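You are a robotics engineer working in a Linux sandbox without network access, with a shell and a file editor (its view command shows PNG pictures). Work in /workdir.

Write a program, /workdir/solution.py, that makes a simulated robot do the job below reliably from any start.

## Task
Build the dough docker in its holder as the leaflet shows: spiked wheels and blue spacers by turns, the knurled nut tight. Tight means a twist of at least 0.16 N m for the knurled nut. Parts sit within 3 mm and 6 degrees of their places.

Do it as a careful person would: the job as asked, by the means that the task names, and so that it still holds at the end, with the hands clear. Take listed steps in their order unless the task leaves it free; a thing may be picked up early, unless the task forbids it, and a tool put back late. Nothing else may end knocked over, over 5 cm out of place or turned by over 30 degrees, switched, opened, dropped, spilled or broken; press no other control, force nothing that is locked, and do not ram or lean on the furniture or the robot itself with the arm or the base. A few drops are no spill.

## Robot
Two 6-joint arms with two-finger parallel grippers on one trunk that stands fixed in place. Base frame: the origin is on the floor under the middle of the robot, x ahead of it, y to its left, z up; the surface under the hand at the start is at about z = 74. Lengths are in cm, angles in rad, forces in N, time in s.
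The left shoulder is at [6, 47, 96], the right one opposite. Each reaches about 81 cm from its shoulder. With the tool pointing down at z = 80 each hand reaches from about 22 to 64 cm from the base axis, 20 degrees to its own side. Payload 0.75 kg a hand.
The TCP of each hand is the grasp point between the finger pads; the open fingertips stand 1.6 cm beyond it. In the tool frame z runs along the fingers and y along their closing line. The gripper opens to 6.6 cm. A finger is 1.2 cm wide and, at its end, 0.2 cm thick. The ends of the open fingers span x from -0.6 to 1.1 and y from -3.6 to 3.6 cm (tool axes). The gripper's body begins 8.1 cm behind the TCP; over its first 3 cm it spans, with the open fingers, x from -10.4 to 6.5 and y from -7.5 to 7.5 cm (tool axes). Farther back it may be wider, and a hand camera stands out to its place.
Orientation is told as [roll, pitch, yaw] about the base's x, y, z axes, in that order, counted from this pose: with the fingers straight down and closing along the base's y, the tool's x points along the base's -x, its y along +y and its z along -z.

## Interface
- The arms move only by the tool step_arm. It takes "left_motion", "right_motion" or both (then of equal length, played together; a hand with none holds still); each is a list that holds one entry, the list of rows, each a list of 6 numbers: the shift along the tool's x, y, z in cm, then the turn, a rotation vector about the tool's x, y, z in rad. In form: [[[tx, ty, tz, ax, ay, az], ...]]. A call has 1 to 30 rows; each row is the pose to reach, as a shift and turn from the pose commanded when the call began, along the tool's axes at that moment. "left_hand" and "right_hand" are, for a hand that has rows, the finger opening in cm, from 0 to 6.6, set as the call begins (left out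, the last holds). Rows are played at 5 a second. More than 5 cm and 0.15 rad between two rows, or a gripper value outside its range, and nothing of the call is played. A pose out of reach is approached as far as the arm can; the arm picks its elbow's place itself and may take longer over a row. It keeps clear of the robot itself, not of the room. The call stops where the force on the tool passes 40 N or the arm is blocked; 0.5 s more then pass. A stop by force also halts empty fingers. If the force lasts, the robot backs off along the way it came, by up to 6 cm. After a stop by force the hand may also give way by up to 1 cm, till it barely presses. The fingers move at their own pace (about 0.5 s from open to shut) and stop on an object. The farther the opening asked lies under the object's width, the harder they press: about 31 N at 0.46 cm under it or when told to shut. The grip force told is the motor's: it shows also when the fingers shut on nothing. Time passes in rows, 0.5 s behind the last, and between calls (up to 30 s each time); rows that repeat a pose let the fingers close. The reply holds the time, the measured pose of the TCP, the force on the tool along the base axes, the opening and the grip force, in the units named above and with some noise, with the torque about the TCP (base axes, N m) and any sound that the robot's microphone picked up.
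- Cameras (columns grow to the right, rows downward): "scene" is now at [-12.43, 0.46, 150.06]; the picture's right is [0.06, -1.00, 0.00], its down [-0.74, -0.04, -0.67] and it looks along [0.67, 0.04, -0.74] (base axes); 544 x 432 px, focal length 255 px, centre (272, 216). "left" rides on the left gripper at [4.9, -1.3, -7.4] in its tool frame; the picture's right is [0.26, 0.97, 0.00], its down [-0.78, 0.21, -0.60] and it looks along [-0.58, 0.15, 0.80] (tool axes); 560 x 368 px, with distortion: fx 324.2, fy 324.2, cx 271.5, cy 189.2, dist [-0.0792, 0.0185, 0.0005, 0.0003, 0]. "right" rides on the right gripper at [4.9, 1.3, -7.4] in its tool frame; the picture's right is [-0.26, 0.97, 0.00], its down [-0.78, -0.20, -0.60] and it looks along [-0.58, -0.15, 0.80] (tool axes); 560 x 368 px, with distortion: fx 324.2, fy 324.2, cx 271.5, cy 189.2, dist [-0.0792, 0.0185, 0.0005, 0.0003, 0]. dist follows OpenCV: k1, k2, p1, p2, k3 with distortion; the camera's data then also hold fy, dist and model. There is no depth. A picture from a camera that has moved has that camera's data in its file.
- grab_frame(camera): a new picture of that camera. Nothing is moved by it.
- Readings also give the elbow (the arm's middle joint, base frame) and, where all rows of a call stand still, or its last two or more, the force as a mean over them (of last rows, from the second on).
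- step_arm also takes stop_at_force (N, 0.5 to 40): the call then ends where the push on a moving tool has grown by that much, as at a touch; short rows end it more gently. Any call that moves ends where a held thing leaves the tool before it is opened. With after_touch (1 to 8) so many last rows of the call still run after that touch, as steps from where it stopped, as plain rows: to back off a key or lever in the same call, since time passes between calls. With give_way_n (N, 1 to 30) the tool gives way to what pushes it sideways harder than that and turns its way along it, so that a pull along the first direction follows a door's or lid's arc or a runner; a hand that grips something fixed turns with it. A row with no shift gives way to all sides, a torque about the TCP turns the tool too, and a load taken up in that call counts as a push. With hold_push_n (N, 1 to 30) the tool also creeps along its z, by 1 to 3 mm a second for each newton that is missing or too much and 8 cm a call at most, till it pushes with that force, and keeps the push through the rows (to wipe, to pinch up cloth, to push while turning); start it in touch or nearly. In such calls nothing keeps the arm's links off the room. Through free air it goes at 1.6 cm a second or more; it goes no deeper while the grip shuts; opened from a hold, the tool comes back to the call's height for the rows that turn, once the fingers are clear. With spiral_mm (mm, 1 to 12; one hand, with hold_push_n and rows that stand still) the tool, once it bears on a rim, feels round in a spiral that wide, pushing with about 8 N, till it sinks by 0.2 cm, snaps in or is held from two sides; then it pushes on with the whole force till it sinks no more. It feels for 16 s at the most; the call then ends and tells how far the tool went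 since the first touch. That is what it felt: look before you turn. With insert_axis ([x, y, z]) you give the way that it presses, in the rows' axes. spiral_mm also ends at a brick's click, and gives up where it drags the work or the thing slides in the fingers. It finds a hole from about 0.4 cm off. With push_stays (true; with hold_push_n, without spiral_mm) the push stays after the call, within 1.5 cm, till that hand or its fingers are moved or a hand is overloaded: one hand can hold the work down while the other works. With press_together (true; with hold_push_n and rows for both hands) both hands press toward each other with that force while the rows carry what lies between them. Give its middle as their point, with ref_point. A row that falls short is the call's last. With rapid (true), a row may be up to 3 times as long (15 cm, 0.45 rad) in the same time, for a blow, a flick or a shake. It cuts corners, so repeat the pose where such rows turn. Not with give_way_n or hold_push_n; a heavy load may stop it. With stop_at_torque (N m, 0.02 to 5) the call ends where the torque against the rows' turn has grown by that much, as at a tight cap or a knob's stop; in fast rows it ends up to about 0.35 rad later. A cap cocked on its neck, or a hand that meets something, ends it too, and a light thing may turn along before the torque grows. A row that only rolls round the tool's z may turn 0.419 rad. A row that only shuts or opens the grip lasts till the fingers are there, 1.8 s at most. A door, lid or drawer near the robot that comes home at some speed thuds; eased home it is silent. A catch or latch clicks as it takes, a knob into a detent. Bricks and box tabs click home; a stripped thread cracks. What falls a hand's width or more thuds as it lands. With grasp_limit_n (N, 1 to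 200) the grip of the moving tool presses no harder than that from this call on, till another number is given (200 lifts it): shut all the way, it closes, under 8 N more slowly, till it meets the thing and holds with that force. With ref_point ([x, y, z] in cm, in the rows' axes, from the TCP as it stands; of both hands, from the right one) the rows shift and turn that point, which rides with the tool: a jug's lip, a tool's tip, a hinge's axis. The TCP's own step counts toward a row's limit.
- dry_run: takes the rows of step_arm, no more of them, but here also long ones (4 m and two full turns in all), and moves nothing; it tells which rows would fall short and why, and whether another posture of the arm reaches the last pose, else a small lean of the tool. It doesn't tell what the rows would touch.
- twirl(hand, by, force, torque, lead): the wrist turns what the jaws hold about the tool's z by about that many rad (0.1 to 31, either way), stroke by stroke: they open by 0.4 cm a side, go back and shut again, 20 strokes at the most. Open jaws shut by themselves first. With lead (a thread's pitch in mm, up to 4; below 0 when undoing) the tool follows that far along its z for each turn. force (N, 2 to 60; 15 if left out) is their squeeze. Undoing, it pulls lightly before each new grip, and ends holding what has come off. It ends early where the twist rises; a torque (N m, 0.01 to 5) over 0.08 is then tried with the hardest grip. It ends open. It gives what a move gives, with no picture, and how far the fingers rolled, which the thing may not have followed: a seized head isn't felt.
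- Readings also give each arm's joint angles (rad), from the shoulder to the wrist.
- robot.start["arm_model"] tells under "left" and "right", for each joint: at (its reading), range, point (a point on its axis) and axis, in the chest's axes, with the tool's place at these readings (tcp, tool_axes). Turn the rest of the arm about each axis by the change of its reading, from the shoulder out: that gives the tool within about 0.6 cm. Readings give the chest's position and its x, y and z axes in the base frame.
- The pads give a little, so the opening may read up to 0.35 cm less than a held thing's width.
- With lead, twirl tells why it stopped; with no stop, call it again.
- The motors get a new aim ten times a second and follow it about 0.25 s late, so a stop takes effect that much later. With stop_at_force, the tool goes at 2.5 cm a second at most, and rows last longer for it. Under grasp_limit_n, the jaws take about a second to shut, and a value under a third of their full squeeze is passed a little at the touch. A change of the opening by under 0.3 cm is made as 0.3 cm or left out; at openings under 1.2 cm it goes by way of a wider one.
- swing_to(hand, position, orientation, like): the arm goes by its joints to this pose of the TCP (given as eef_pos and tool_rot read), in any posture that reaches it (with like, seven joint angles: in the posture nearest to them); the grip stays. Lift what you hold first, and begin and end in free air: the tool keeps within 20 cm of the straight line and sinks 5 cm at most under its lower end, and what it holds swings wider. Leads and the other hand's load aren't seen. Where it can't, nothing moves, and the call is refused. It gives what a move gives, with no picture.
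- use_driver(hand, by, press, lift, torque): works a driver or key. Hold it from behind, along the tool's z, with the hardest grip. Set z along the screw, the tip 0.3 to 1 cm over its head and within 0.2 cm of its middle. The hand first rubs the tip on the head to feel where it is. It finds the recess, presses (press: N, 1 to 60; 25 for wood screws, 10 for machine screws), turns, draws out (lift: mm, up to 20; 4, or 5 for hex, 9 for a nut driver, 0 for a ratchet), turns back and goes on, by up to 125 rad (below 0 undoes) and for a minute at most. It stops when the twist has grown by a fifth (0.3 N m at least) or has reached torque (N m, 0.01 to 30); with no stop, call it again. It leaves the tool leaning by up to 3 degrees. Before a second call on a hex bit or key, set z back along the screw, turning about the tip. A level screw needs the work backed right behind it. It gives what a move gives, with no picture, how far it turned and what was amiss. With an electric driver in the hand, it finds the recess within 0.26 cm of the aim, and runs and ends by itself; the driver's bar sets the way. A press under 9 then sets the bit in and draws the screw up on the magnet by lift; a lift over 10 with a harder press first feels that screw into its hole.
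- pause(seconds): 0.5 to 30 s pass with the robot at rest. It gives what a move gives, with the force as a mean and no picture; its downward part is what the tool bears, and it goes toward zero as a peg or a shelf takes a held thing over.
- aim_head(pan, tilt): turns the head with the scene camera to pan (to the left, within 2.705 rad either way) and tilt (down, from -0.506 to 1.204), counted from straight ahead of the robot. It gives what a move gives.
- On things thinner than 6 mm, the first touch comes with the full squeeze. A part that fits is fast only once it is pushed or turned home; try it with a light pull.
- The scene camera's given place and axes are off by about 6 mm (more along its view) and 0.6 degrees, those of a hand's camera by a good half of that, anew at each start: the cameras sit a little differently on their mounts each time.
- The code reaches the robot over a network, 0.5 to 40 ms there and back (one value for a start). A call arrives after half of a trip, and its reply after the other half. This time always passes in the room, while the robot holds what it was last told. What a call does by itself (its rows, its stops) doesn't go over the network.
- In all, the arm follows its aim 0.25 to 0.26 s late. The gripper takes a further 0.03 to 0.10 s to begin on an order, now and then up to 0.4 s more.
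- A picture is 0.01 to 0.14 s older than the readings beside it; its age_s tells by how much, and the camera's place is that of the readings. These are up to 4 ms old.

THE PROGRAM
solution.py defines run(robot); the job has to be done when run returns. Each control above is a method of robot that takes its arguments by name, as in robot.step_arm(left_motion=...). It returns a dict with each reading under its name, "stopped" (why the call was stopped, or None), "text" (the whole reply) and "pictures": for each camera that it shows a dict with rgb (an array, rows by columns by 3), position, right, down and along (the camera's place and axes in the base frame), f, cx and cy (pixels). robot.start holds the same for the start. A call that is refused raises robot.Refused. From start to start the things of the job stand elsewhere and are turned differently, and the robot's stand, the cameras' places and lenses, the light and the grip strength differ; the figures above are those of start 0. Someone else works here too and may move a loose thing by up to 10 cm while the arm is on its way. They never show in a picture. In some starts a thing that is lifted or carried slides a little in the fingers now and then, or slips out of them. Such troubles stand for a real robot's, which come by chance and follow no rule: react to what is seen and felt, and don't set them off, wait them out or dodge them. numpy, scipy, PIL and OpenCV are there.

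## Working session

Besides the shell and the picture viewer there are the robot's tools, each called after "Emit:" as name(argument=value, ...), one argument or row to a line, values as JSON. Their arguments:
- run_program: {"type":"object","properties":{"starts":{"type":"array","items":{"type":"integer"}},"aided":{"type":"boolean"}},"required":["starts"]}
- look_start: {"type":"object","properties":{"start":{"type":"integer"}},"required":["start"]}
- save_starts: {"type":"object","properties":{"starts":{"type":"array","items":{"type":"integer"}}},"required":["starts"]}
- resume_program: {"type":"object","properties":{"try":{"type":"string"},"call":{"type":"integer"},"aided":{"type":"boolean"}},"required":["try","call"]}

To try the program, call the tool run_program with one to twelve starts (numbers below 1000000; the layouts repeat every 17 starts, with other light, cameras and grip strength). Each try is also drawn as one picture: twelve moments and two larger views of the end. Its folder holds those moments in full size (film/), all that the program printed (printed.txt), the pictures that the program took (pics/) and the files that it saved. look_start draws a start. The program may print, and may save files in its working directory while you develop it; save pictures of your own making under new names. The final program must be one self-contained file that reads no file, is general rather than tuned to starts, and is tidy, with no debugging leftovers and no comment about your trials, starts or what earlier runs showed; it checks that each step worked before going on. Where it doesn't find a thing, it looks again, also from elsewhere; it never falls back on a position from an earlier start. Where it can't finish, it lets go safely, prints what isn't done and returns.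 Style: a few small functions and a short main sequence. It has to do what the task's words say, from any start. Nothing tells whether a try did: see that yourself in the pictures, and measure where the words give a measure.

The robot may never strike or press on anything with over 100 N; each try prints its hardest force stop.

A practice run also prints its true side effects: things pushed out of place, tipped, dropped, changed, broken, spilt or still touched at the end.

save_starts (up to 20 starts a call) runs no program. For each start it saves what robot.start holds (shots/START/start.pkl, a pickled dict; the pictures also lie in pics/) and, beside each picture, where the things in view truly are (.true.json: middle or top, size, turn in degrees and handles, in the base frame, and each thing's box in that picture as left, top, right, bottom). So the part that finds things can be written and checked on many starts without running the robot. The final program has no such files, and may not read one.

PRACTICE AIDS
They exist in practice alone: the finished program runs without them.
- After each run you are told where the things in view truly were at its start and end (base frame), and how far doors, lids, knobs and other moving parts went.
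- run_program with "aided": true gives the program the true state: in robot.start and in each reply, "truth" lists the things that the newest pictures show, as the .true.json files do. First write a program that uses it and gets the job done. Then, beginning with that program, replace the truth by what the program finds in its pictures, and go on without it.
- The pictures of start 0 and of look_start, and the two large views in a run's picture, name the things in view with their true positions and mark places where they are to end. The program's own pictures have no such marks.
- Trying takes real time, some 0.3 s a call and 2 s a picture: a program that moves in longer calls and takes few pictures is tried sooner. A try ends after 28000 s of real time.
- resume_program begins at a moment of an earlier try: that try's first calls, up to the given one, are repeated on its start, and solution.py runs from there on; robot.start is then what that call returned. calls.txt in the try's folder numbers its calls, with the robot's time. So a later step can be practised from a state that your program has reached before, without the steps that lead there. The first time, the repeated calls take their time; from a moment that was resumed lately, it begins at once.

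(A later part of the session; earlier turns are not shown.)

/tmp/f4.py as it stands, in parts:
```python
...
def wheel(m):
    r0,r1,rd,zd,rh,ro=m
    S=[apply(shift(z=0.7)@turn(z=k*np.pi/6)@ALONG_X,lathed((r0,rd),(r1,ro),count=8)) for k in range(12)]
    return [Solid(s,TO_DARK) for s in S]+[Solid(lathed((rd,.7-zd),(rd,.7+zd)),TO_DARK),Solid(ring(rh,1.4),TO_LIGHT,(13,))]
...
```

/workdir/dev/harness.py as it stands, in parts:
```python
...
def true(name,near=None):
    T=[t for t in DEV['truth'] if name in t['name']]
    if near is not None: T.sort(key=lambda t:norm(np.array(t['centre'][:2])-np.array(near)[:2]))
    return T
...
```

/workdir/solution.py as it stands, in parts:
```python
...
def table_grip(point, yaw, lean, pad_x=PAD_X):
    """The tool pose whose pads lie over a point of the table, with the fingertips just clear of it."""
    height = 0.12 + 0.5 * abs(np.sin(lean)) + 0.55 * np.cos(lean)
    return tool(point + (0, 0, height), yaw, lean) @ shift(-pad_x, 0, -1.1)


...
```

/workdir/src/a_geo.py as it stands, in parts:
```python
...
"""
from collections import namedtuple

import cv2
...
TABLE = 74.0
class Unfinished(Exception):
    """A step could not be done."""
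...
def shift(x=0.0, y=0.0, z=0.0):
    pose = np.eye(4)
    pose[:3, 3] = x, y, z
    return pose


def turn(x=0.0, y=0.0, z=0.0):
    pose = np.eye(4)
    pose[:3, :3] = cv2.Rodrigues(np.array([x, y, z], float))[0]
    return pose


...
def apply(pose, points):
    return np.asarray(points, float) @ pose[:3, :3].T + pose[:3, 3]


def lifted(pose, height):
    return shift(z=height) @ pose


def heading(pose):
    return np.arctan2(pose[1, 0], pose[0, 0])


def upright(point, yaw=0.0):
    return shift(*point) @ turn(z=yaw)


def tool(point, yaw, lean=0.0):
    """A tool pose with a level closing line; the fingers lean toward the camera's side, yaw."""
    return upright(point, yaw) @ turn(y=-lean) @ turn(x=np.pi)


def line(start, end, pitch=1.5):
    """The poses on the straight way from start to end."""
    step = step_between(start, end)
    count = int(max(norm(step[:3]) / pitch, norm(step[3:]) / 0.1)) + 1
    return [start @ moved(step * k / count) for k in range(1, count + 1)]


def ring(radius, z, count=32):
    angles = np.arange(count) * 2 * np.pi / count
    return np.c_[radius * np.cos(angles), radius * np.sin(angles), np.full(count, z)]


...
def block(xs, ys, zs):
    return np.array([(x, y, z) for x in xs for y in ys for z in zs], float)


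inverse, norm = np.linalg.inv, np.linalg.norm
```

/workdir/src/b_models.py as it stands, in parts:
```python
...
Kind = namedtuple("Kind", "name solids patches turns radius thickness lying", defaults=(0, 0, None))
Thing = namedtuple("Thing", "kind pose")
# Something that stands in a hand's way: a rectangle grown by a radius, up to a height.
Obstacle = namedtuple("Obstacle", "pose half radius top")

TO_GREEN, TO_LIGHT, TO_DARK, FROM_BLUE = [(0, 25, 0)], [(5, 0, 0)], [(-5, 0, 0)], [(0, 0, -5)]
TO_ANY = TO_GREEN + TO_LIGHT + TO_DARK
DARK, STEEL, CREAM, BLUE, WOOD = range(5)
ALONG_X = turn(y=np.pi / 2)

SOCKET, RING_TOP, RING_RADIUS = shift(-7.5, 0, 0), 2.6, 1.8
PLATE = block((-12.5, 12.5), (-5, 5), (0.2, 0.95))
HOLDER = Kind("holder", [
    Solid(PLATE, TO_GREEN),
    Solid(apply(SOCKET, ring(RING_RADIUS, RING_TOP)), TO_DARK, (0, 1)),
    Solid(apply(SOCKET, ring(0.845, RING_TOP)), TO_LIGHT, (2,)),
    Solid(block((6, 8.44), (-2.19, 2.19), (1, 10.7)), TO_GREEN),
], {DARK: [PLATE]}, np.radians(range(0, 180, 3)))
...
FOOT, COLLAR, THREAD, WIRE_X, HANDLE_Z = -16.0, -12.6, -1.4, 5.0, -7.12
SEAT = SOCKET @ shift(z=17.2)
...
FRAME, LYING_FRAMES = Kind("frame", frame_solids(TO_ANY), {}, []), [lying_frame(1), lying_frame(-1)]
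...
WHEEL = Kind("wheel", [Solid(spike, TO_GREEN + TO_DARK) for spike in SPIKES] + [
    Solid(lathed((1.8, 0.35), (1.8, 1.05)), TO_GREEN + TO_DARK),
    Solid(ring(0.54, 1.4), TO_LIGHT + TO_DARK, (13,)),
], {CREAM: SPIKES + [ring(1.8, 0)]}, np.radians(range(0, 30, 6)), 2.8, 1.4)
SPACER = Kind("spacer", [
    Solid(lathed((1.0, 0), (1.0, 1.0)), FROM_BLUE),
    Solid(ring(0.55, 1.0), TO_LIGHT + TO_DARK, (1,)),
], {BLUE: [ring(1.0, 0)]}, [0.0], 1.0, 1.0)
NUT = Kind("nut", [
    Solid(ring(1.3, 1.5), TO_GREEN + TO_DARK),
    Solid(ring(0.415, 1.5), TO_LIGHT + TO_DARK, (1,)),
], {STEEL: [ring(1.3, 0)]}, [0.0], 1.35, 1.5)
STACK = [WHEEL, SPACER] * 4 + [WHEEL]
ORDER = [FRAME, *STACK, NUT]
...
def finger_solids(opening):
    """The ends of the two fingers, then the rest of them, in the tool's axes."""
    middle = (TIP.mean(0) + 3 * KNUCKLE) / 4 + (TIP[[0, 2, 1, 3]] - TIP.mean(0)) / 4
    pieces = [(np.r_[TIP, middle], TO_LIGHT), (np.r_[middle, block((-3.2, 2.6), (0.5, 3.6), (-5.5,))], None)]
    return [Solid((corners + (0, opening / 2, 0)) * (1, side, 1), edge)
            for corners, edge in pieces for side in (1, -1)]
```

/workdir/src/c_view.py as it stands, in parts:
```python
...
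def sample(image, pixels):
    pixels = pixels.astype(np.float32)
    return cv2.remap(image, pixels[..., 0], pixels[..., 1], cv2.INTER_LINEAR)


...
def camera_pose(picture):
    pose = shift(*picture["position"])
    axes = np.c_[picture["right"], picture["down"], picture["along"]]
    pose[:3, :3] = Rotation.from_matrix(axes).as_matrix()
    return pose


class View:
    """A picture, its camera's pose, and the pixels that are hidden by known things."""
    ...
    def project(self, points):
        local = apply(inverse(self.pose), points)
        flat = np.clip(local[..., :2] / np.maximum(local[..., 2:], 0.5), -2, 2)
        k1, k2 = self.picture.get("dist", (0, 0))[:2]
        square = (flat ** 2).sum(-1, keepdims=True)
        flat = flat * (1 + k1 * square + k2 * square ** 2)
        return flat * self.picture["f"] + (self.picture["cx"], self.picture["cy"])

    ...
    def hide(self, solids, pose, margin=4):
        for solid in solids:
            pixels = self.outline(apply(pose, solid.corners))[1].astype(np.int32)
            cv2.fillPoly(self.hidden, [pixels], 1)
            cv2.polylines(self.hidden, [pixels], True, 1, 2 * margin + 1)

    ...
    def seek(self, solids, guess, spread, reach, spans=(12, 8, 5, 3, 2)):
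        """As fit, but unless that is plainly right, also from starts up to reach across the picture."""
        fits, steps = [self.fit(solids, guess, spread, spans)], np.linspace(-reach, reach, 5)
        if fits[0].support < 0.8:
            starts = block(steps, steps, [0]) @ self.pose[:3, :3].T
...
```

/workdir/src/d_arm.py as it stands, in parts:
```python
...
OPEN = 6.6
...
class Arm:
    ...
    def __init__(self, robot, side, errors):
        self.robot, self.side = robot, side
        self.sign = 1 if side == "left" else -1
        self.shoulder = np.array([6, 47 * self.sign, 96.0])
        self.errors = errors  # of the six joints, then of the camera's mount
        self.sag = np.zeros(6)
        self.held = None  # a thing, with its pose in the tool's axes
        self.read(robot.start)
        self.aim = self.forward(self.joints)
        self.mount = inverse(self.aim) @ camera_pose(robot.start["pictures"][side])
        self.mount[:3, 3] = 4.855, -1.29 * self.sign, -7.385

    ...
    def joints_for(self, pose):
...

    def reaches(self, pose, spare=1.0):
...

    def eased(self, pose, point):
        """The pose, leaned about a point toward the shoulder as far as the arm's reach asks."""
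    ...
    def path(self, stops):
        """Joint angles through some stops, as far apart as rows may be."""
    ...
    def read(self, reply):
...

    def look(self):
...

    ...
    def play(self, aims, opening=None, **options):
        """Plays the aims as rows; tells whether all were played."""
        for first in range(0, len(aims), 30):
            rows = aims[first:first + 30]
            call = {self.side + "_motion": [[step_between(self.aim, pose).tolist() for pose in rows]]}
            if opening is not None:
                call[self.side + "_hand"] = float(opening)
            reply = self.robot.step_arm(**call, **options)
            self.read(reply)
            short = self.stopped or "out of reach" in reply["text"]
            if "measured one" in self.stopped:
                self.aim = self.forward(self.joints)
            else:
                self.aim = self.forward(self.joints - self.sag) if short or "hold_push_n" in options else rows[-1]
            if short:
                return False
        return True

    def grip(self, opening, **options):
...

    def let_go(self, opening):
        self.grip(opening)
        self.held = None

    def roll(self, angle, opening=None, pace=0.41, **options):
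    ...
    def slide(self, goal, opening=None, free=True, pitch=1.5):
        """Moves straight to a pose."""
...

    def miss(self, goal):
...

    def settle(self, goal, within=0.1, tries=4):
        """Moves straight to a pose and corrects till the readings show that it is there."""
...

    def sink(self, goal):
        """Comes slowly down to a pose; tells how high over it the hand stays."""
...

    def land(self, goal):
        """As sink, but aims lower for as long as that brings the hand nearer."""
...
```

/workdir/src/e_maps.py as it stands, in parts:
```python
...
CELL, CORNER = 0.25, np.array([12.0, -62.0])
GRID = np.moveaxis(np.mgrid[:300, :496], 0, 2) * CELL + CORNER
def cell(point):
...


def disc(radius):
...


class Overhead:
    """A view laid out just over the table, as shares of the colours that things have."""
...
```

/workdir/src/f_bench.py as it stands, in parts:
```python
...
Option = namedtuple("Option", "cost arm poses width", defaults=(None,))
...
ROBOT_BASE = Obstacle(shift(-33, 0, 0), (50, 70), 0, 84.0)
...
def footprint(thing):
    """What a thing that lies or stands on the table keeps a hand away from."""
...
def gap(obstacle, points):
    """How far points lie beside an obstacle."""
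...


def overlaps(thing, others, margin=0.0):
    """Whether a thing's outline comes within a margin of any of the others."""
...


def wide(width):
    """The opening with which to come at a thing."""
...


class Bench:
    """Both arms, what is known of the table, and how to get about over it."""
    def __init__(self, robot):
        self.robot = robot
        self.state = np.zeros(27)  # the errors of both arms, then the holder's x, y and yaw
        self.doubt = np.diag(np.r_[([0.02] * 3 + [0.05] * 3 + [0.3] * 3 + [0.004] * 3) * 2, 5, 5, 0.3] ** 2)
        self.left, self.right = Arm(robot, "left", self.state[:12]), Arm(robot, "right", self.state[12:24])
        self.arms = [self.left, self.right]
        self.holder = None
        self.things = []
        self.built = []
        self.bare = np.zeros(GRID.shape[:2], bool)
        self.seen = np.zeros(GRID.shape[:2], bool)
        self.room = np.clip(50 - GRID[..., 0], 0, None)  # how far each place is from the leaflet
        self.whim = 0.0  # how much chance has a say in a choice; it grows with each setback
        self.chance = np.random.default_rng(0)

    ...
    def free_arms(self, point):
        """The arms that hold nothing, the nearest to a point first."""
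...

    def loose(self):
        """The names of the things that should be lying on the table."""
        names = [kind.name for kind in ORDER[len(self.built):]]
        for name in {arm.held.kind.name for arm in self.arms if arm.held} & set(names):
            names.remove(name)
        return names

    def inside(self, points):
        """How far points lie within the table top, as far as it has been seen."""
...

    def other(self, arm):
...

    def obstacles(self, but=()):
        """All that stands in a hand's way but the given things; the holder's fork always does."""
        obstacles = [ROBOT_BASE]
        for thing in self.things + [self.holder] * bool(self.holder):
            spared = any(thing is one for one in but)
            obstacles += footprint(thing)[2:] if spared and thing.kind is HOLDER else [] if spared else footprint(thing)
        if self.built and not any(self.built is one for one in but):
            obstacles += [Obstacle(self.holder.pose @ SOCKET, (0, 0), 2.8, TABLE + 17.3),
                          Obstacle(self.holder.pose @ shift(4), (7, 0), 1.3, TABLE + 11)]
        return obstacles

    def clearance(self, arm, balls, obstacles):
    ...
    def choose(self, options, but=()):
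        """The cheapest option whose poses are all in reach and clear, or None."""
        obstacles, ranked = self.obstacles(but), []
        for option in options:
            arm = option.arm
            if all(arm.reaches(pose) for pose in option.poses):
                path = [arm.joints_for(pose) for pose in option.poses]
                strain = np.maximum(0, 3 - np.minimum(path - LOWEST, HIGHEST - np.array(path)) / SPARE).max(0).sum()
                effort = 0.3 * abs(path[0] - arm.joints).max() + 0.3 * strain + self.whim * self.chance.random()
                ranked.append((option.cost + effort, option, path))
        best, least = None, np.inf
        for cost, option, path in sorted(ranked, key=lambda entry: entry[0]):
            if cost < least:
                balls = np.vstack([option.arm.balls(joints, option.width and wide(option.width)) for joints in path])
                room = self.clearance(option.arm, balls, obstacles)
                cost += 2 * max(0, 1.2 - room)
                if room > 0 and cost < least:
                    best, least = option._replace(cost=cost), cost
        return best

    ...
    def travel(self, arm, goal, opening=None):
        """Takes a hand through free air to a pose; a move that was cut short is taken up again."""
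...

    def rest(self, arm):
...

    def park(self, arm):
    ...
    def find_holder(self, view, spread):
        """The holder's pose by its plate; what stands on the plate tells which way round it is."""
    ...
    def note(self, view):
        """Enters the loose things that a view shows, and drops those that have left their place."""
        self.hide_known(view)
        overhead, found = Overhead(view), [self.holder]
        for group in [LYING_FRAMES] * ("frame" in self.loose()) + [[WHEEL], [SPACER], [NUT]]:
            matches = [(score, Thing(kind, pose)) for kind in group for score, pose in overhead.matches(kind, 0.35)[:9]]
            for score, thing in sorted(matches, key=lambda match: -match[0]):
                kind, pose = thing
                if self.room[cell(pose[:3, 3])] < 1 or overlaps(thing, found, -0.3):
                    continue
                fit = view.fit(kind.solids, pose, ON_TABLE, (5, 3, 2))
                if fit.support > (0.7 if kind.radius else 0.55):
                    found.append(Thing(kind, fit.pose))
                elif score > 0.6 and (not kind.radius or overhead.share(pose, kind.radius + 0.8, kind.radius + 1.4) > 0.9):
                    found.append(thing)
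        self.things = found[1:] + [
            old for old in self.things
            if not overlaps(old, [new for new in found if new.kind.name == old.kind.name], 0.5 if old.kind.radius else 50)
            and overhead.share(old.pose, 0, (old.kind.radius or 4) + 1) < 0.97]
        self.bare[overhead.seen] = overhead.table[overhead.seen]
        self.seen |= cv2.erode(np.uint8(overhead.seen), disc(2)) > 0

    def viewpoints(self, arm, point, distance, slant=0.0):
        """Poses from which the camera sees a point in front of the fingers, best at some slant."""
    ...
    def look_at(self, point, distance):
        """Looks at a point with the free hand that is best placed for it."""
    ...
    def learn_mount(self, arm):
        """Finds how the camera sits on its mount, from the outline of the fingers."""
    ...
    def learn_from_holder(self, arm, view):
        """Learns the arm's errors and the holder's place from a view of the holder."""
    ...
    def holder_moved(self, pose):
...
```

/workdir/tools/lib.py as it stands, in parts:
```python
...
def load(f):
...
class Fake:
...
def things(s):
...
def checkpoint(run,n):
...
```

```bash
cd /workdir && python3 - <<'E'
import re
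def sub(f,a,b,n=1):
    s=open(f).read(); assert s.count(a)>=1,(f,a); open(f,'w').write(s.replace(a,b) if n==0 else s.replace(a,b,n))
sub('src/b_models.py','''Thing = namedtuple("Thing", "kind pose")
''','')
sub('src/b_models.py','''Obstacle = namedtuple("Obstacle", "pose half radius top")
''','''Obstacle = namedtuple("Obstacle", "pose half radius top")


class Thing:
    def __init__(self, kind, pose):
        self.kind, self.pose = kind, pose

''')
f='src/f_bench.py'
sub(f,'''        self.whim = 0.0  # how much chance has a say in a choice; it grows with each setback
''','''        self.whim = np.zeros(6)  # a liking for some postures, so that a step is tried anew in another way
''')
sub(f,'''        """All that stands in a hand's way but the given things; the holder's fork always does."""
        obstacles = [ROBOT_BASE]
        for thing in self.things + [self.holder] * bool(self.holder):
            spared = any(thing is one for one in but)
            obstacles += footprint(thing)[2:] if spared and thing.kind is HOLDER else [] if spared else footprint(thing)
        if self.built and not any(self.built is one for one in but):
            obstacles += [Obstacle(self.holder.pose @ SOCKET, (0, 0), 2.8, TABLE + 17.3),
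                          Obstacle(self.holder.pose @ shift(4), (7, 0), 1.3, TABLE + 11)]
        return obstacles
''','''        """All that stands in a hand's way but the given things; the holder's fork and the handle in it always do."""
        obstacles = [ROBOT_BASE] + [part for thing in self.things if thing not in but for part in footprint(thing)]
        if self.holder:
            plate, socket, fork = footprint(self.holder)
            handle = Obstacle(self.holder.pose @ shift(4), (7, 0), 1.3, TABLE + 11.4)
            if self.built:
                socket = socket._replace(radius=WHEEL.radius, top=self.seat[2, 3])
            obstacles += [fork] + [handle] * bool(self.built) + [plate, socket] * (self.holder not in but)
        return obstacles
''')
sub(f,"+ self.whim * self.chance.random()","+ self.whim @ np.sin(2 * path[0])")
sub(f,'''                kind, pose = thing
''','''                kind, pose = thing.kind, thing.pose
''')
E
cat > src/g_survey.py <<'E'


# ---------------------------------------------------------------- getting to know the bench

def learn_mounts(bench):
    """Looks at each hand's fingers against the table, from its rest or from further in."""
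    for arm in bench.arms:
        for inward in (0, 8, 16):
            bench.travel(arm, shift(y=-inward * arm.sign) @ bench.rest(arm), OPEN)
            if bench.learn_mount(arm):
                break
        bench.park(arm)


def head_view(bench):
    for arm in bench.arms:
        bench.park(arm)
    picture = bench.robot.grab_frame(camera="scene")["pictures"]["scene"]
    return View(picture, camera_pose(picture))


def find_leaflet(bench, view):
    """Keeps the hands from the wide light patches in the far half of the table."""
    light = np.uint8(Overhead(view).light & (GRID[..., 0] > 45) & (abs(GRID[..., 1]) < 45))
    light = cv2.morphologyEx(light, cv2.MORPH_OPEN, disc(0.5))
    outlines = cv2.findContours(light, cv2.RETR_EXTERNAL, cv2.CHAIN_APPROX_SIMPLE)[0]
    free = np.ones_like(light)
    for outline in outlines:
        if cv2.contourArea(outline) * CELL ** 2 > 80:
            cv2.fillConvexPoly(free, cv2.convexHull(outline), 0)
    bench.room = np.minimum(cv2.distanceTransform(free, cv2.DIST_L2, 5) * CELL, 50)


def locate_holder(bench):
    """Finds the holder with the head's camera, turning the head if need be; gives that view."""
    for pan, tilt in ((0, 0.9), (0.15, 1.0), (-0.15, 0.8), (0, 0.7)):
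        view = head_view(bench)
        fit = bench.find_holder(view, [2, 2, 0.3, 0.01, 0.01, 0.1])
        if fit.support > 0.5:
            bench.holder_moved(upright((*fit.pose[:2, 3], TABLE), heading(fit.pose)))
            return view
        bench.robot.aim_head(pan=pan, tilt=tilt)
    raise Unfinished("the holder is not to be seen")


def calibrate(bench, arm, count):
    """Learns an arm's errors and the holder's place from some views of the holder, in unlike postures."""
    used, failed = [], 0
    while len(used) - failed < count:
        bench.park(bench.other(arm))
        options = [option._replace(cost=option.cost + sum(3 * np.exp(-norm(arm.joints_for(option.poses[0]) - joints))
                                                          for joints in used))
                   for option in bench.viewpoints(arm, bench.holder.pose[:3, 3], 33)]
        option = bench.choose(options)
        if option is None or failed == 5:
            raise Unfinished(f"the {arm.side} camera does not find the holder")
        bench.travel(arm, option.poses[0], OPEN)
        used.append(arm.joints)
        view = bench.look(arm)
        if bench.learn_from_holder(arm, view):
            bench.note(view)
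        elif (failed := failed + 1) % 2 == 0:
            locate_holder(bench)


def search(bench):
    """Looks over the table, where it is least seen, till all the loose things are known; tells whether they are."""
    def complete():
        return not bench.loose() - Counter(thing.kind.name for thing in bench.things)

    area = (GRID[..., 0] > 18) & (GRID[..., 0] < 72) & (abs(GRID[..., 1]) < 52) & (bench.room > 1)
    area &= gap(footprint(bench.holder)[0], GRID) > 3
    for distance in (30, 26):
        while not complete():
            unseen = cv2.blur(np.float32(area & ~bench.seen), (61, 61)) * (area & ~bench.seen)
            unseen /= 1 + (GRID[..., 1] / 30) ** 2
            if unseen.max() < 0.02:
                break
            spot = GRID.reshape(-1, 2)[unseen.argmax()]
            view = bench.look_at(np.r_[spot, TABLE], distance)
            if view:
                bench.note(view)
            bench.seen |= norm(GRID - spot, axis=2) < 6
        bench.seen[:] = False
    return complete()


def survey(bench):
    learn_mounts(bench)
    view = locate_holder(bench)
    find_leaflet(bench, view)
    bench.note(view)
    for arm in bench.arms:
        calibrate(bench, arm, 3)
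    search(bench)
E
cat > src/h_pick.py <<'E'


# ---------------------------------------------------------------- picking up and putting down

PAD_X, HOVER = 0.3, shift(z=-4.5)
LEANS = (0, 0.2, 0.45, 0.65, -0.3)
FAR_LEANS = (0, 0.3, -0.3, 0.6, -0.6, -0.85)


def table_grip(point, yaw, lean, pad_x=PAD_X):
    """The tool pose whose pads lie over a point of the table, with the fingertips just clear of it."""
    height = 0.12 + 0.5 * abs(np.sin(lean)) + 0.55 * np.cos(lean)
    return tool(point + (0, 0, height), yaw, lean) @ shift(-pad_x, 0, -1.1)


def part_grips(thing, ways):
    """The grips on a round part for some (cost, arm, lean); on a wheel each finger lies between two spikes."""
    yaws = heading(thing.pose) + (YAWS[1::2] if thing.kind is WHEEL else YAWS)
    return [Option(cost, arm, [grip @ HOVER, grip], 2 * thing.kind.radius)
            for cost, arm, lean in ways for yaw in yaws for grip in [table_grip(thing.pose[:3, 3], yaw, lean)]]


def withdraw(arm, width):
    """Lets go and backs out along the fingers."""
    arm.let_go(wide(width))
    arm.slide(arm.pose @ HOVER)


def shut_on(arm, width, **options):
    """Shuts the fingers; unless they meet that width, the hand backs out again."""
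    arm.grip(0, **options)
    if not width - 0.55 < arm.opening < width + 0.2:
        withdraw(arm, width)
        raise Unfinished("the fingers did not get hold")


def take(arm, grip, width):
    for short in (2.8, 1.6):
        arm.slide(grip @ shift(z=-short), wide(width))
    arm.land(grip)
    shut_on(arm, width)


def measure(bench, arm, thing):
    """Looks at a thing from close by and gives it as it lies now."""
    view = bench.look(arm)
    bench.note(view)
    near = [(norm(other.pose[:2, 3] - thing.pose[:2, 3]), other) for other in bench.things
            if other.kind.name == thing.kind.name]
    distance, found = min(near, key=lambda entry: entry[0], default=(np.inf, None))
    if distance < 3:
        fit = view.seek(found.kind.solids, found.pose, [0.6, 0.6, 0.4, 0.005, 0.005, 0.1], 1.0, (8, 5, 3, 2))
        if fit.support > (0.65 if found.kind.radius else 0.45):
            found.pose = fit.pose
            return found
        bench.things.remove(found)
    raise Unfinished(f"the {thing.kind.name} is not where it was")


def easiest(bench, things, grips):
    """Of some things, the one that has the best of all grips(thing), or None."""
    found = [(option.cost, thing) for thing in things if (option := bench.choose(grips(thing), but=[thing]))]
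    return min(found, key=lambda entry: entry[0], default=(0, None))[1]


def pick(bench, thing, grips):
    """Takes a thing up by the best of grips(thing), each a pose to look from and one to grip at; gives the arm."""
    for _ in range(3):
        option = thing and bench.choose(grips(thing), but=[thing])
        if option is None:
            break
        arm = option.arm
        bench.park(bench.other(arm))
        bench.travel(arm, option.poses[0], OPEN)
        thing = measure(bench, arm, thing)
        option = bench.choose([one for one in grips(thing) if one.arm is arm and arm.miss(one.poses[0]) < 2.5], [thing])
        if option:
            take(arm, option.poses[1], option.width)
            bench.things.remove(thing)
            pose = inverse(arm.pose) @ thing.pose
            arm.hold(thing.kind, pose) if thing.kind.radius else arm.hold(FRAME, pose @ thing.kind.lying)
            arm.slide(lifted(arm.pose, 5))
            return arm
    raise Unfinished("found no way to grip the next thing")


def put_down(bench, arm, toward, avoid=()):
    """Lays what a hand holds on a free spot of the table, well in reach of the arm toward."""
    kind, held = arm.held.kind, arm.held.pose
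    spots = GRID[::12, ::12].reshape(-1, 2)
    obstacles = bench.obstacles() + [footprint(thing)[0] for thing in avoid]
    room = np.min([gap(obstacle, spots) for obstacle in obstacles] + [bench.room[cell(spots)] - 4], axis=0)
    free = np.minimum(room, bench.inside(spots)) > (kind.radius or 8) + 3
    costs = 0.3 * np.maximum(norm(spots - toward.shoulder[:2], axis=1) - 52, 0) + 0.05 * norm(spots - arm.pose[:2, 3], axis=1)
    rests = [np.eye(4)] if kind.radius else [frame.lying for frame in LYING_FRAMES] + [shift(-8, 0, -FOOT)]
    poses = [(cost, upright((*spot, TABLE), yaw) @ rest @ inverse(held))
             for cost, spot in zip(costs[free], spots[free]) for yaw in YAWS[::2] for rest in rests]
    option = bench.choose([Option(cost, arm, [lifted(pose, 5), lifted(pose, 2)]) for cost, pose in poses if pose[2, 2] < -0.6])
    if option is None:
        raise Unfinished(f"no free spot for the {kind.name}")
    bench.travel(arm, option.poses[0])
    arm.land(lifted(option.poses[0], -4.9))
    place = arm.pose @ held
    withdraw(arm, arm.opening)
    bench.things += [Thing(kind, upright((*place[:2, 3], TABLE), heading(place)))] * bool(kind.radius)


def move_part(bench, things, toward=None, avoid=()):
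    """Carries one of some round parts to a better spot, with whichever hand can."""
    def grips(thing):
        return part_grips(thing, [(abs(lean), arm, lean) for arm in bench.arms if not arm.held for lean in FAR_LEANS])

    arm = pick(bench, easiest(bench, things, grips), grips)
    put_down(bench, arm, toward or arm, avoid)
E
cat > src/i_holder.py <<'E'


# ---------------------------------------------------------------- bringing the holder in reach

# The tool's poses, in the frame's axes, for holding the axle's top with the closing line along the handle.
TOP_GRIPS = [(2 * abs(lean - 0.1), tool((0, 0, -2.3), yaw, lean) @ shift(-PAD_X, 0, -0.3))
             for yaw in (np.pi / 2, -np.pi / 2) for lean in (-0.5, -0.3, -0.1, 0.1, 0.3, 0.5)]


def straight_down(arm, point, roll=0.0):
    """The tool pose that points down at a point with the last joint at roll."""
    way = point - arm.shoulder
    pose = tool(point, np.arctan2(way[1], way[0]) + np.pi)
    return pose @ turn(z=roll - arm.joints_for(pose)[5])


def suits(bench, taker, holder, spare):
    """Whether, with the holder there, one arm can set the frame in and either arm can turn the nut."""
    seat = holder @ SEAT
    return (any(arm.reaches(straight_down(arm, seat[:3, 3] + (0, 0, 4.5)), spare) for arm in bench.arms)
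            and any(taker.reaches(seat @ grip, spare) and taker.reaches(lifted(seat @ grip, 4.5), spare)
                    for _, grip in TOP_GRIPS))


def trail(holder, way, length):
    """The holder on its way when it is pulled by its ring: it swings round as a trailer of some length does."""
    count, poses = int(norm(way) / 2) + 1, [holder @ SOCKET]
    for _ in range(count):
        front = poses[-1][:3, 3] + way / count
        tail = apply(poses[-1], (length, 0, 0)) - front
        poses.append(upright(front, np.arctan2(tail[1], tail[0])))
    return [Thing(HOLDER, pose @ inverse(SOCKET)) for pose in poses[1:]]


def plan_pull(bench, taker):
    """The least troublesome pull that makes the holder suit: its way, its sweep, and the things in that."""
    plans, socket = [], (bench.holder.pose @ SOCKET)[:3, 3]
    for way in block(range(-30, 11, 2), range(-24, 25, 2), [0]):
        trails = [trail(bench.holder.pose, way, length) for length in (16, 40)]
        if all(suits(bench, taker, holders[-1].pose, 2) for holders in trails):
            sweep = sum(trails, [])
            corners = np.vstack([apply(holder.pose, PLATE) for holder in sweep])
            margin = min(bench.room[cell(corners)].min(), bench.inside(corners).min(), gap(ROBOT_BASE, corners).min() - 3)
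            blockers = [thing for thing in bench.things if overlaps(thing, sweep, 0.7)]
            shoulders = np.array([arm.shoulder[:2] for arm in bench.arms if norm(socket + way - arm.shoulder) < 69])
            relays = sum(norm(shoulders - thing.pose[:2, 3], axis=1).min() > 66 for thing in bench.things if thing.kind.radius)
            cost = norm(way) + 5 * relays + sum(6 if thing.kind.radius else 40 for thing in blockers) + 20 * max(0, 2 - margin)
            plans.append((cost, way, sweep, blockers))
    if not plans:
        raise Unfinished("the holder cannot be brought in reach")
    return min(plans, key=lambda plan: plan[0])[1:]


def ring_grips(bench, way):
    """Ways to take the holder by its ring and pull it, best along the closing line."""
    point = (bench.holder.pose @ SOCKET)[:3, 3] + (0, 0, 1)
    grips = [(abs(lean) + 2 * abs(np.cos(yaw - np.arctan2(way[1], way[0]))), table_grip(point, yaw, lean))
             for yaw in YAWS for lean in FAR_LEANS]
    return [Option(cost, arm, [grip @ shift(z=-9), grip, shift(*way) @ grip], 2 * RING_RADIUS)
            for cost, grip in grips for arm in bench.free_arms(point)]


def pull(bench, way):
    """Pulls the holder some way by its ring, and finds it again."""
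    option = bench.choose(ring_grips(bench, way), but=[bench.holder])
    if option is None:
        raise Unfinished("no way to grip the holder")
    arm, (hover, grip, _) = option.arm, option.poses
    bench.park(bench.other(arm))
    bench.travel(arm, hover, OPEN)
    fit = bench.look(arm).seek(HOLDER.solids, bench.holder.pose, [0.6, 0.6, 0.4, 0.01, 0.01, 0.03], 1.0)
    if fit.support < 0.55:
        raise Unfinished("the holder is not where it was")
    grip = shift(*(fit.pose @ SOCKET - bench.holder.pose @ SOCKET)[:3, 3]) @ grip
    take(arm, grip, option.width)
    start = arm.pose
    arm.slide(shift(*way * (1 + 2 / norm(way))) @ grip, free=False, pitch=0.7)
    arm.slide(lifted(arm.pose, 0.1), free=False)
    gone = (arm.pose - start)[:3, 3] * (1, 1, 0)
    withdraw(arm, option.width)
    bench.holder_moved(trail(bench.holder.pose, gone, 20)[-1].pose)
    calibrate(bench, arm, 1)


def bring_holder(bench, taker):
    """Pulls the holder to where the arms can do their work, first clearing its way."""
    for _ in range(12):
        if suits(bench, taker, bench.holder.pose, 1.3):
            return
        way, sweep, blockers = plan_pull(bench, taker)
        if any(thing.kind.radius for thing in blockers):
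            move_part(bench, [thing for thing in blockers if thing.kind.radius], avoid=sweep)
        else:
            pull(bench, way / np.ceil(norm(way) / 10))
    raise Unfinished("the holder did not come in reach")
E
cat > src/j_tip.py <<'E'


# ---------------------------------------------------------------- finding the axle's tip

def beside(arm, pose, tip):
    """Two poses, turned as a given one, in which the camera sees the tip on either side of the fingers."""
    seen = apply(inverse(pose), tip)
    return [arm.eased(pose @ shift(*seen - (1.8, side * arm.sign, 5.6)), tip) for side in (4.7, -4.4)]


def tip_scores(view, tip):
    """How much each pixel looks like the axle's end: an even grey disc with a darker or greener rim."""
    def around(points):
        steps = view.project(tip + points) - view.project(tip)
        return np.array([cv2.warpAffine(view.colour, np.c_[np.eye(2), -step], view.hidden.shape[::-1]) for step in steps])

    face, rim = around(np.r_[ring(0.2, 0, 16), ring(0.08, 0, 4)]), around(ring(0.37, -0.05, 16))
    rise = rim - face[:16]
    edge = np.clip(np.maximum(-8 * rise[..., 0], 30 * rise[..., 1]), 0, 1).mean(0)
    tint = np.maximum(abs(face.mean(0)[..., 1:]) - (0.08, 0.2), 0).sum(-1)
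    return np.float32(edge - 6 * face[..., 0].std(0) - 4 * tint) * (view.hidden == 0)


def find_tip(views, guess, reach):
    """The point near a guess at which all the views best show the axle's end, and how well they do."""
    scores = [tip_scores(view, guess) for view in views]
    for half, count in ((reach, int(30 * reach)), (0.1, 11)):
        points = guess + block(*[np.linspace(-half, half, count)] * 3).reshape(count, -1, 3)
        found = np.mean([sample(score, view.project(points)) for score, view in zip(scores, views)], axis=0)
        guess = points.reshape(-1, 3)[found.argmax()]
    return guess, found.max()


def sight_tip(bench, arm, poses, guess, reach):
    """Looks at the tip from two poses beside it; gives its place and the last view."""
    bench.travel(arm, poses[0])
    views = [bench.look(arm)]
    arm.slide(poses[1], pitch=3)
    views.append(bench.look(arm))
    tip, score = find_tip(views, guess, reach)
    if score < 0.55:
        raise Unfinished("the axle's tip is not where it should be")
    return tip, views[1]
E
cat > src/k_frame.py <<'E'


# ---------------------------------------------------------------- the frame

HANDLE_WIDTH, AXLE_WIDTH = 2.6, 1.0


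def handle_grips(thing, arm):
    """Ways to take the lying frame by the near end of its handle."""
    frame = thing.pose @ thing.kind.lying
    point = np.r_[apply(frame, (9.9, 0, HANDLE_Z))[:2], thing.pose[2, 3]]
    grips = [(abs(lean) + flip, table_grip(point, heading(frame) + flip * np.pi, lean))
             for lean in (-0.7, -0.5, -0.25, 0, 0.25, 0.5) for flip in (0, 1)]
    return [Option(cost, arm, [grip @ shift(z=-9), grip], HANDLE_WIDTH) for cost, grip in grips]


def hold_out(bench, giver, grips):
    """Turns the frame upright where the other hand can take it by one of the grips."""
    taker, options = bench.other(giver), []
    for point in block((34, 41), (-9, 0, 9), (TABLE + 24, TABLE + 29)):
        for yaw in YAWS:
            for tilt in (0, -0.4, 0.4):
                frame = upright(point, yaw) @ turn(x=tilt)
                pose = frame @ inverse(giver.held.pose)
                costs = giver.reaches(pose) and [
                    cost for cost, grip in grips if taker.reaches(frame @ grip, 1.5)
                    and all(taker.reaches(look, 1.5) for look in beside(taker, frame @ grip, point))]
                options += [Option(min(costs) + abs(tilt), giver, [pose])] if costs else []
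    option = bench.choose(options)
    if option is None:
        raise Unfinished("no place to hand the frame over")
    bench.travel(giver, option.poses[0])


def hand_over(bench, giver):
    """Passes the frame to the other hand, which takes the axle's top such that it can set it in the holder."""
    taker = bench.other(giver)
    bench.park(taker)
    grips = [(cost, grip) for cost, grip in TOP_GRIPS
             if bench.choose([Option(0, taker, [bench.seat @ grip, lifted(bench.seat @ grip, 4.5)], AXLE_WIDTH)])]
    hold_out(bench, giver, grips)
    held, giver.held = giver.held, None
    frame = giver.pose @ held.pose
    option = bench.choose([Option(cost, taker, beside(taker, frame @ grip, frame[:3, 3]) + [frame @ grip], AXLE_WIDTH)
                           for cost, grip in grips])
    giver.held = held
    if option is None:
        raise Unfinished("no way to take the frame over")
    tip, _ = sight_tip(bench, taker, option.poses, frame[:3, 3], 2.2)
    error = shift(*tip - frame[:3, 3])
    taker.slide(error @ option.poses[2] @ HOVER)
    take(taker, error @ option.poses[2], AXLE_WIDTH)
    withdraw(giver, OPEN)
    taker.hold(FRAME, inverse(taker.pose) @ error @ frame)
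    bench.park(giver)


def watch_socket(bench, arm):
    """Brings a hand's camera to where it sees the socket from the side."""
    options = bench.viewpoints(arm, bench.seat[:3, 3] + (0, 0, -12), 24, 0.7)
    option = bench.choose([one._replace(cost=3 * one.cost + 2 * abs(one.poses[0][:2, 0] @ bench.seat[:2, 0])) for one in options])
    if option is None:
        raise Unfinished("no place from which to see the socket")
    bench.travel(arm, option.poses[0], OPEN)


def sight_frame(bench, watcher, guess):
    """The frame's pose as one picture shows it against the holder."""
    view, taker = bench.look(watcher), bench.other(watcher)
    view.hide(finger_solids(taker.opening), taker.pose)
    frame = view.seek(FRAME.solids, guess, [0.5, 0.5, 0.4] + [0.02] * 3, 1.0)
    view.hide(FRAME.solids, frame.pose)
    holder = view.seek(HOLDER.solids, bench.holder.pose, [0.5] * 3 + [0.01, 0.01, 0.02], 0.8)
    if frame.support < 0.55 or holder.support < 0.7:
        raise Unfinished("the frame is not to be seen at the socket")
    return bench.holder.pose @ inverse(holder.pose) @ frame.pose


def insert(bench, taker):
    """Lowers the frame's foot into the socket while the other hand's camera guides it."""
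    def at(height):
        return lifted(bench.seat, height) @ inverse(taker.held.pose)

    watcher = bench.other(taker)
    bench.park(watcher)
    bench.travel(taker, at(4.5))
    watch_socket(bench, watcher)
    for _ in range(6):
        for height in (2.6, 2.0):
            taker.settle(at(height), 0.15, 2)
            taker.held.pose = inverse(taker.pose) @ sight_frame(bench, watcher, taker.pose @ taker.held.pose)
        taker.settle(at(1.8), 0.12, 3)
        if taker.sink(at(0.7)) < 0.45 and taker.sink(at(0)) < 0.8:
            break
    else:
        taker.slide(at(4.5))
        raise Unfinished("the frame's foot did not go into the socket")
    withdraw(taker, AXLE_WIDTH)
    bench.built.append(FRAME)
    if abs(apply(inverse(bench.seat) @ sight_frame(bench, watcher, bench.seat), (0, 0, FOOT)) - (0, 0, FOOT)).max() > 0.4:
        raise Unfinished("the frame does not sit in the holder")


def set_frame(bench):
    lying = next((thing for thing in bench.things if thing.kind.name == "frame"), None)
    holding = next((arm for arm in bench.arms if arm.held), None)
    if holding:
        giver = holding if holding.opening > 1.5 * AXLE_WIDTH else bench.other(holding)
    elif lying:
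        giver = bench.free_arms(lying.pose[:3, 3])[0]
    else:
        raise Unfinished("the frame is not to be seen")
    bring_holder(bench, bench.other(giver))
    if not holding:
        pick(bench, lying, lambda thing: handle_grips(thing, giver))
    if giver.held:
        hand_over(bench, giver)
    insert(bench, bench.other(giver))
E
cat > src/l_thread.py <<'E'


# ---------------------------------------------------------------- wheels and spacers

def over_axle(bench, arm, held):
    """The best way to hold a part level at the axle: two poses beside the tip, then on it and down the axle."""
    tip = bench.seat[:3, 3]
    poses = [upright(tip, yaw) @ inverse(held) for yaw in YAWS]
    return bench.choose([Option(0, arm, beside(arm, pose, tip) + [pose, lifted(pose, -5)]) for pose in poses], [bench.holder])


def fetch(bench, kind):
    """Has a hand hold a part of this kind such that it can put it on the axle; gives that arm."""
    def grips(thing):
        return part_grips(thing, ways)

    for arm in bench.arms:
        if arm.held:
            return arm
    ways = [(onward.cost + 2 * abs(lean - (0 if kind is NUT else 0.4)), arm, lean) for arm in bench.arms for lean in LEANS
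            if (onward := over_axle(bench, arm, inverse(table_grip(np.zeros(3), 0, lean))))]
    if not ways:
        raise Unfinished("no arm reaches the axle")
    if not easiest(bench, bench.lying(kind), grips):
        move_part(bench, bench.lying(kind), min(ways, key=lambda way: way[0])[1])
    return pick(bench, easiest(bench, bench.lying(kind), grips), grips)


def bring_over(bench, arm):
    """Brings the held part just over the tip; gives the poses beside it, and the one that sets the part on it."""
    option = over_axle(bench, arm, arm.held.pose)
    if option is None:
        raise Unfinished(f"no way to hold the {arm.held.kind.name} over the axle")
    bench.park(bench.other(arm))
    tip, view = sight_tip(bench, arm, option.poses, bench.seat[:3, 3], 1.5)
    fit = view.seek(arm.held.kind.solids, arm.pose @ arm.held.pose, [0.3] * 3 + [0.03, 0.03, 0.1], 0.4, (16, 10, 6, 3, 2))
    if fit.support < 0.55:
        raise Unfinished(f"the {arm.held.kind.name} is not to be seen in the hand")
    arm.held.pose = inverse(arm.pose) @ fit.pose
    goal = shift(*tip - (option.poses[2] @ arm.held.pose)[:3, 3]) @ option.poses[2]
    for height in (1.7, 1.1, 0.6):
        arm.slide(lifted(goal, height), pitch=2.5)
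    return option.poses[:2], goal


def tops_stack(bench, view, kind, height):
    """Whether a view shows blue on top of the stack for a spacer, and none for a wheel."""
    pixels = view.project(apply(bench.seat, ring(0.8, height)))
    blue = np.mean(sample(view.colour, pixels[None])[0, :, 2] > 0.4)
    return (blue > 0.25) == (kind is SPACER)


def thread_part(bench):
    """Guides the next part down the axle, lets it drop the rest of the way, and sees that it lies on top."""
    kind = ORDER[len(bench.built)]
    top = COLLAR + sum(part.thickness for part in bench.built)
    arm = fetch(bench, kind)
    looks, goal = bring_over(bench, arm)
    for depth in (1, 2.5, min(5, -top - 0.5)):
        if arm.sink(lifted(goal, -depth)) > 0.6:
            arm.slide(lifted(goal, 3))
            raise Unfinished(f"the {kind.name} did not slide onto the axle")
    arm.let_go(wide(2 * kind.radius))
    arm.slide(lifted(goal, 2.5))
    arm.slide(looks[1], OPEN, pitch=3)
    if not tops_stack(bench, bench.look(arm), kind, top + kind.thickness) and search(bench):
        raise Unfinished(f"the {kind.name} is not on the axle")
    bench.built.append(kind)
E
cat > src/m_nut.py <<'E'


# ---------------------------------------------------------------- the nut

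NUT_WIDTH, STROKE = 2 * NUT.radius, 2.85
NUT_GRIP = shift(z=2.1)  # the TCP over the nut's foot, with the fingertips clear of the top wheel
TIGHT = 0.19  # N m over the twist of the freely running nut


def seat_nut(bench):
    """Feels the nut onto the tip, where it stays without the hand."""
    arm = fetch(bench, NUT)
    _, goal = bring_over(bench, arm)
    arm.play([arm.aim] * 3, hold_push_n=8, spiral_mm=4, insert_axis=(-arm.aim[2, :3]).tolist())
    if not 0.25 < goal[2, 3] - arm.pose[2, 3] < 1.1:
        arm.slide(lifted(goal, 3))
        raise Unfinished("the nut did not go onto the tip")
    arm.let_go(wide(NUT_WIDTH))
    arm.slide(lifted(arm.pose, 4))
    bench.built.append(NUT)


def sight_nut(bench, arm, guess, reach):
    fit = bench.look(arm).seek(NUT.solids, shift(*guess), [0.4] * 3 + [0.01, 0.01, 0.1], reach, (16, 10, 6, 3, 2))
    if fit.support < 0.55:
        arm.slide(lifted(arm.pose, 4))
        raise Unfinished("the nut is not to be seen on the axle")
    return fit.pose[:3, 3]


def grip_nut(bench, arm, nut, roll):
    """Turns the open hand to roll, finds the nut between the fingers and grips it; gives its place."""
    arm.roll(roll, wide(NUT_WIDTH))
    nut = sight_nut(bench, arm, nut, 0.5)
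    arm.settle(straight_down(arm, nut + NUT_GRIP[:3, 3], roll), 0.2, 3)
    shut_on(arm, NUT_WIDTH, grasp_limit_n=25)
    return nut


def twist_home(arm, running):
    """Twists the gripped nut slowly till the readings show it tight, or it has turned too far for that."""
    twists = []
    for _ in range(24):
        arm.play([arm.aim @ turn(z=0.025)] * 2)
        twists.append(arm.twist - running)
        if sum(twist > TIGHT for twist in twists) >= 3:
            return True
    return False


def tighten(bench):
    """Screws the nut down stroke by stroke till it is stopped, then twists it tight."""
    nut = bench.seat[:3, 3] + (0, 0, -0.5)
    option = bench.choose([Option(0, arm, [straight_down(arm, nut + (0, 0, height), roll)
                                           for height in (5, 2) for roll in np.linspace(-2.5, 2.5, 9)], NUT_WIDTH)
                           for arm in bench.arms], [bench.holder])
    if option is None:
        raise Unfinished("no arm can turn the nut")
    arm, runs = option.arm, []
    bench.park(bench.other(arm))
    bench.travel(arm, option.poses[0], wide(NUT_WIDTH))
    nut = sight_nut(bench, arm, nut, 1.0)
    arm.slide(straight_down(arm, nut + NUT_GRIP[:3, 3], -2.5))
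    for stroke in range(14):
        nut = grip_nut(bench, arm, nut, -STROKE)
        if arm.roll(STROKE, stop_at_torque=0.15, **({"hold_push_n": 4} if stroke == 0 else {})):
            runs.append(arm.twist)
        else:
            arm.grip(wide(NUT_WIDTH))
            nut = grip_nut(bench, arm, nut, -1)
            if twist_home(arm, np.median(runs or 0.06)):
                withdraw(arm, NUT_WIDTH)
                return
        arm.grip(wide(NUT_WIDTH))
    withdraw(arm, NUT_WIDTH)
    raise Unfinished("the nut did not get tight")
E
cat > src/n_main.py <<'E'


# ---------------------------------------------------------------- the job

def recover(bench, setbacks):
    """Looks over the bench again; after every second setback a held part is laid down, to be gripped anew."""
    bench.whim = bench.chance.normal(0, 0.3 * (setbacks - 1), 6)
    if bench.holder:
        bench.note(locate_holder(bench))
        calibrate(bench, bench.free_arms(bench.holder.pose[:3, 3])[0], 1)
        for arm in bench.arms:
            if arm.held and arm.opening > 1.5 * AXLE_WIDTH and setbacks % 2 == 0:
                put_down(bench, arm, arm)
        search(bench)


def attempt(bench, step):
    for setbacks in range(7):
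        try:
            if setbacks:
                recover(bench, setbacks)
            step(bench)
            bench.whim = np.zeros(6)
            return
        except (Unfinished, bench.robot.Refused) as trouble:
            print("Setback:", trouble)
    raise Unfinished


def clear_hands(bench):
    for arm in bench.arms:
        with suppress(Unfinished, bench.robot.Refused):
            if arm.held:
                put_down(bench, arm, arm)
        with suppress(Unfinished, bench.robot.Refused):
            bench.park(arm)


STEPS = [("find the things", survey), ("set the frame in the holder", set_frame),
         *[(f"put on {kind.name} {number // 2 + 1}", thread_part) for number, kind in enumerate(STACK)],
         ("put on the nut", seat_nut), ("tighten the nut", tighten)]


def run(robot):
    bench = Bench(robot)
    for number, (_, step) in enumerate(STEPS):
        try:
            attempt(bench, step)
        except Unfinished:
            print("Not done:", "; ".join(name for name, _ in STEPS[number:]))
            break
    else:
        print("The dough docker is built and its nut is tight.")
    clear_hands(bench)
E
rm src/i_frame.py src/j_thread.py
python3 - <<'E'
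def sub(f,a,b,n=1):
    s=open(f).read(); assert s.count(a)>=1,(f,a); open(f,'w').write(s.replace(a,b) if n==0 else s.replace(a,b,n))
sub('/workdir/src/a_geo.py','from collections import namedtuple\n','from collections import Counter, namedtuple\nfrom contextlib import suppress\n')
f='/workdir/src/f_bench.py'
sub(f,'''        """The names of the things that should be lying on the table."""
        names = [kind.name for kind in ORDER[len(self.built):]]
        for name in {arm.held.kind.name for arm in self.arms if arm.held} & set(names):
            names.remove(name)
        return names
''','''        """How many things of each name should be lying on the table."""
        return (Counter(kind.name for kind in ORDER[len(self.built):])
                - Counter(arm.held.kind.name for arm in self.arms if arm.held))

    def lying(self, kind):
        return [thing for thing in self.things if thing.kind.name == kind.name]
''')
f='/workdir/src/d_arm.py'
sub(f,'''            if short:
                return False
        return True
''','''            if self.held and self.opening < self.width - 0.6:
                self.let_go(OPEN)
                raise Unfinished(f"something slipped out of the {self.side} hand")
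            if short:
                return False
        return True
''')
sub(f,'''    def let_go(self, opening):
        self.grip(opening)
        self.held = None
''','''    def hold(self, kind, pose):
        self.held, self.width = Thing(kind, pose), self.opening

    def let_go(self, opening):
        self.held = None
        self.grip(opening)
''')
sub(f,'''        self.held = None  # a thing, with its pose in the tool's axes
''','''        self.held, self.width = None, 0.0  # a thing, with its pose in the tool's axes, and the opening on it
''')
E
python3 tools/build.py
```

```text
built 1517 lines
```

```bash
cd /workdir && python3 - <<'E'
def sub(f,a,b,n=1):
    s=open(f).read(); assert s.count(a)>=1,(f,a); open(f,'w').write(s.replace(a,b) if n==0 else s.replace(a,b,n))
f='/workdir/src/d_arm.py'
sub(f,'self.opening < self.width - 0.6','self.opening < 0.4')
sub(f,'''    def hold(self, kind, pose):
        self.held, self.width = Thing(kind, pose), self.opening

''','')
sub(f,'''        self.held, self.width = None, 0.0  # a thing, with its pose in the tool's axes, and the opening on it
''','''        self.held = None  # a thing, with its pose in the tool's axes
''')
sub('/workdir/src/h_pick.py','arm.hold(thing.kind, pose) if thing.kind.radius else arm.hold(FRAME, pose @ thing.kind.lying)','arm.held = Thing(thing.kind, pose) if thing.kind.radius else Thing(FRAME, pose @ thing.kind.lying)')
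sub('/workdir/src/k_frame.py','taker.hold(FRAME, inverse(taker.pose) @ error @ frame)','taker.held = Thing(FRAME, inverse(taker.pose) @ error @ frame)')
E
wc -l src/*; python3 - <<'E'
exec(open('/workdir/tools/lib.py').read())
for s in (1,2,5,13): 
    for t in things(s):
        if 'lea' in t['name'] or 'frame' in t['name']: print(s,t)
b=checkpoint('013_start5',22) if 0 else None
import json
print(json.load(open(glob.glob('/workdir/shots/1/pics/*scene.true.json')[0])).keys())
for s in range(17):
    st=start(s); b=Bench(Fake(st)); p=st['pictures']['scene']; v=View(p,camera_pose(p)); find_leaflet(b,v); z=np.argwhere(b.room==0)
    print(s,[t['centre'] for t in things(s) if 'leaf' in t['name']], (z.min(0)*CELL+CORNER,z.max(0)*CELL+CORNER) if len(z) else None)
E
```

```text
   86 src/a_geo.py
   88 src/b_models.py
  128 src/c_view.py
  195 src/d_arm.py
   69 src/e_maps.py
  284 src/f_bench.py
   95 src/g_survey.py
  114 src/h_pick.py
   95 src/i_holder.py
   43 src/j_tip.py
  118 src/k_frame.py
   68 src/l_thread.py
   76 src/m_nut.py
   54 src/n_main.py
 1513 total
1 {'name': 'docker frame', 'centre': [34.9, -36.1, 75.3], 'size': [20.1, 2.6, 16.0], 'yaw': -81.0, 'tilt': 88, 'foot_top_z': [73.8, 76.8]}
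1 {'name': 'leaflet', 'centre': [68.6, 8.0, 87.3], 'size': [42.0, 19.3, 26.5], 'yaw': -97.0, 'tilt': 0, 'foot_top_z': [74.0, 100.5], 'box': [18, 177, 346, 389]}
2 {'name': 'docker frame', 'centre': [38.9, -25.7, 75.3], 'size': [20.1, 2.6, 16.0], 'yaw': -72.0, 'tilt': 88, 'foot_top_z': [73.8, 76.8]}
2 {'name': 'leaflet', 'centre': [66.0, 4.4, 87.3], 'size': [42.0, 19.3, 26.5], 'yaw': -98.0, 'tilt': 0, 'foot_top_z': [74.0, 100.5], 'box': [-21, 82, 244, 389]}
5 {'name': 'docker frame', 'centre': [34.9, -34.2, 75.3], 'size': [20.1, 2.6, 16.0], 'yaw': -77.0, 'tilt': 88, 'foot_top_z': [73.8, 76.8]}
5 {'name': 'leaflet', 'centre': [66.4, -7.1, 87.3], 'size': [42.0, 19.3, 26.5], 'yaw': -99.0, 'tilt': 0, 'foot_top_z': [74.0, 100.5], 'box': [-23, 203, 223, 389]}
13 {'name': 'docker frame', 'centre': [39.3, -29.7, 75.3], 'size': [20.1, 2.6, 16.0], 'yaw': -96.0, 'tilt': 88, 'foot_top_z': [73.8, 76.8]}
13 {'name': 'leaflet', 'centre': [61.8, 11.0, 87.3], 'size': [42.0, 19.3, 26.5], 'yaw': -88.0, 'tilt': 0, 'foot_top_z': [74.0, 100.5], 'box': [38, 167, 377, 388]}
dict_keys(['time_s', 'things'])
0 [] (array([76.25, -5.  ]), array([86.75, 27.5 ]))
1 [[68.6, 8.0, 87.3]] (array([ 57.25, -16.25]), array([86.75, 35.25]))
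2 [[66.0, 4.4, 87.3]] (array([54.75,  4.  ]), array([86.75, 32.5 ]))
3 [] (array([ 66.5 , -31.75]), array([86.75, 17.25]))
4 [] (array([73.75,  0.  ]), array([86.75, 28.5 ]))
5 [[66.4, -7.1, 87.3]] (array([ 54.25, -21.75]), array([86.75, 16.75]))
6 [] (array([ 72.25, -31.5 ]), array([86.75, 11.75]))
7 [] (array([ 61.75, -12.25]), array([86.75, 13.  ]))
8 [[65.9, -1.1, 87.3]] (array([ 50., -28.]), array([86.75, 18.5 ]))
9 [] (array([ 68.25, -14.75]), array([86.75, 21.5 ]))
10 [] (array([ 58. , -34.5]), array([86.75,  9.75]))
11 [[76.8, 5.5, 87.3]] (array([66.  , -5.75]), array([86.75, 29.  ]))
12 [] (array([ 64.75, -20.  ]), array([86.75, 19.  ]))
13 [[61.8, 11.0, 87.3]] (array([ 51.5, -13. ]), array([86.75, 37.25]))
14 [[70.0, -5.1, 87.3]] (array([ 58.25, -30.5 ]), array([86.75,  7.25]))
15 [[76.2, -12.0, 87.3]] (array([ 66.5, -21.5]), array([86.75, 10.  ]))
16 [] (array([ 68.  , -27.25]), array([86.75,  3.25]))
```

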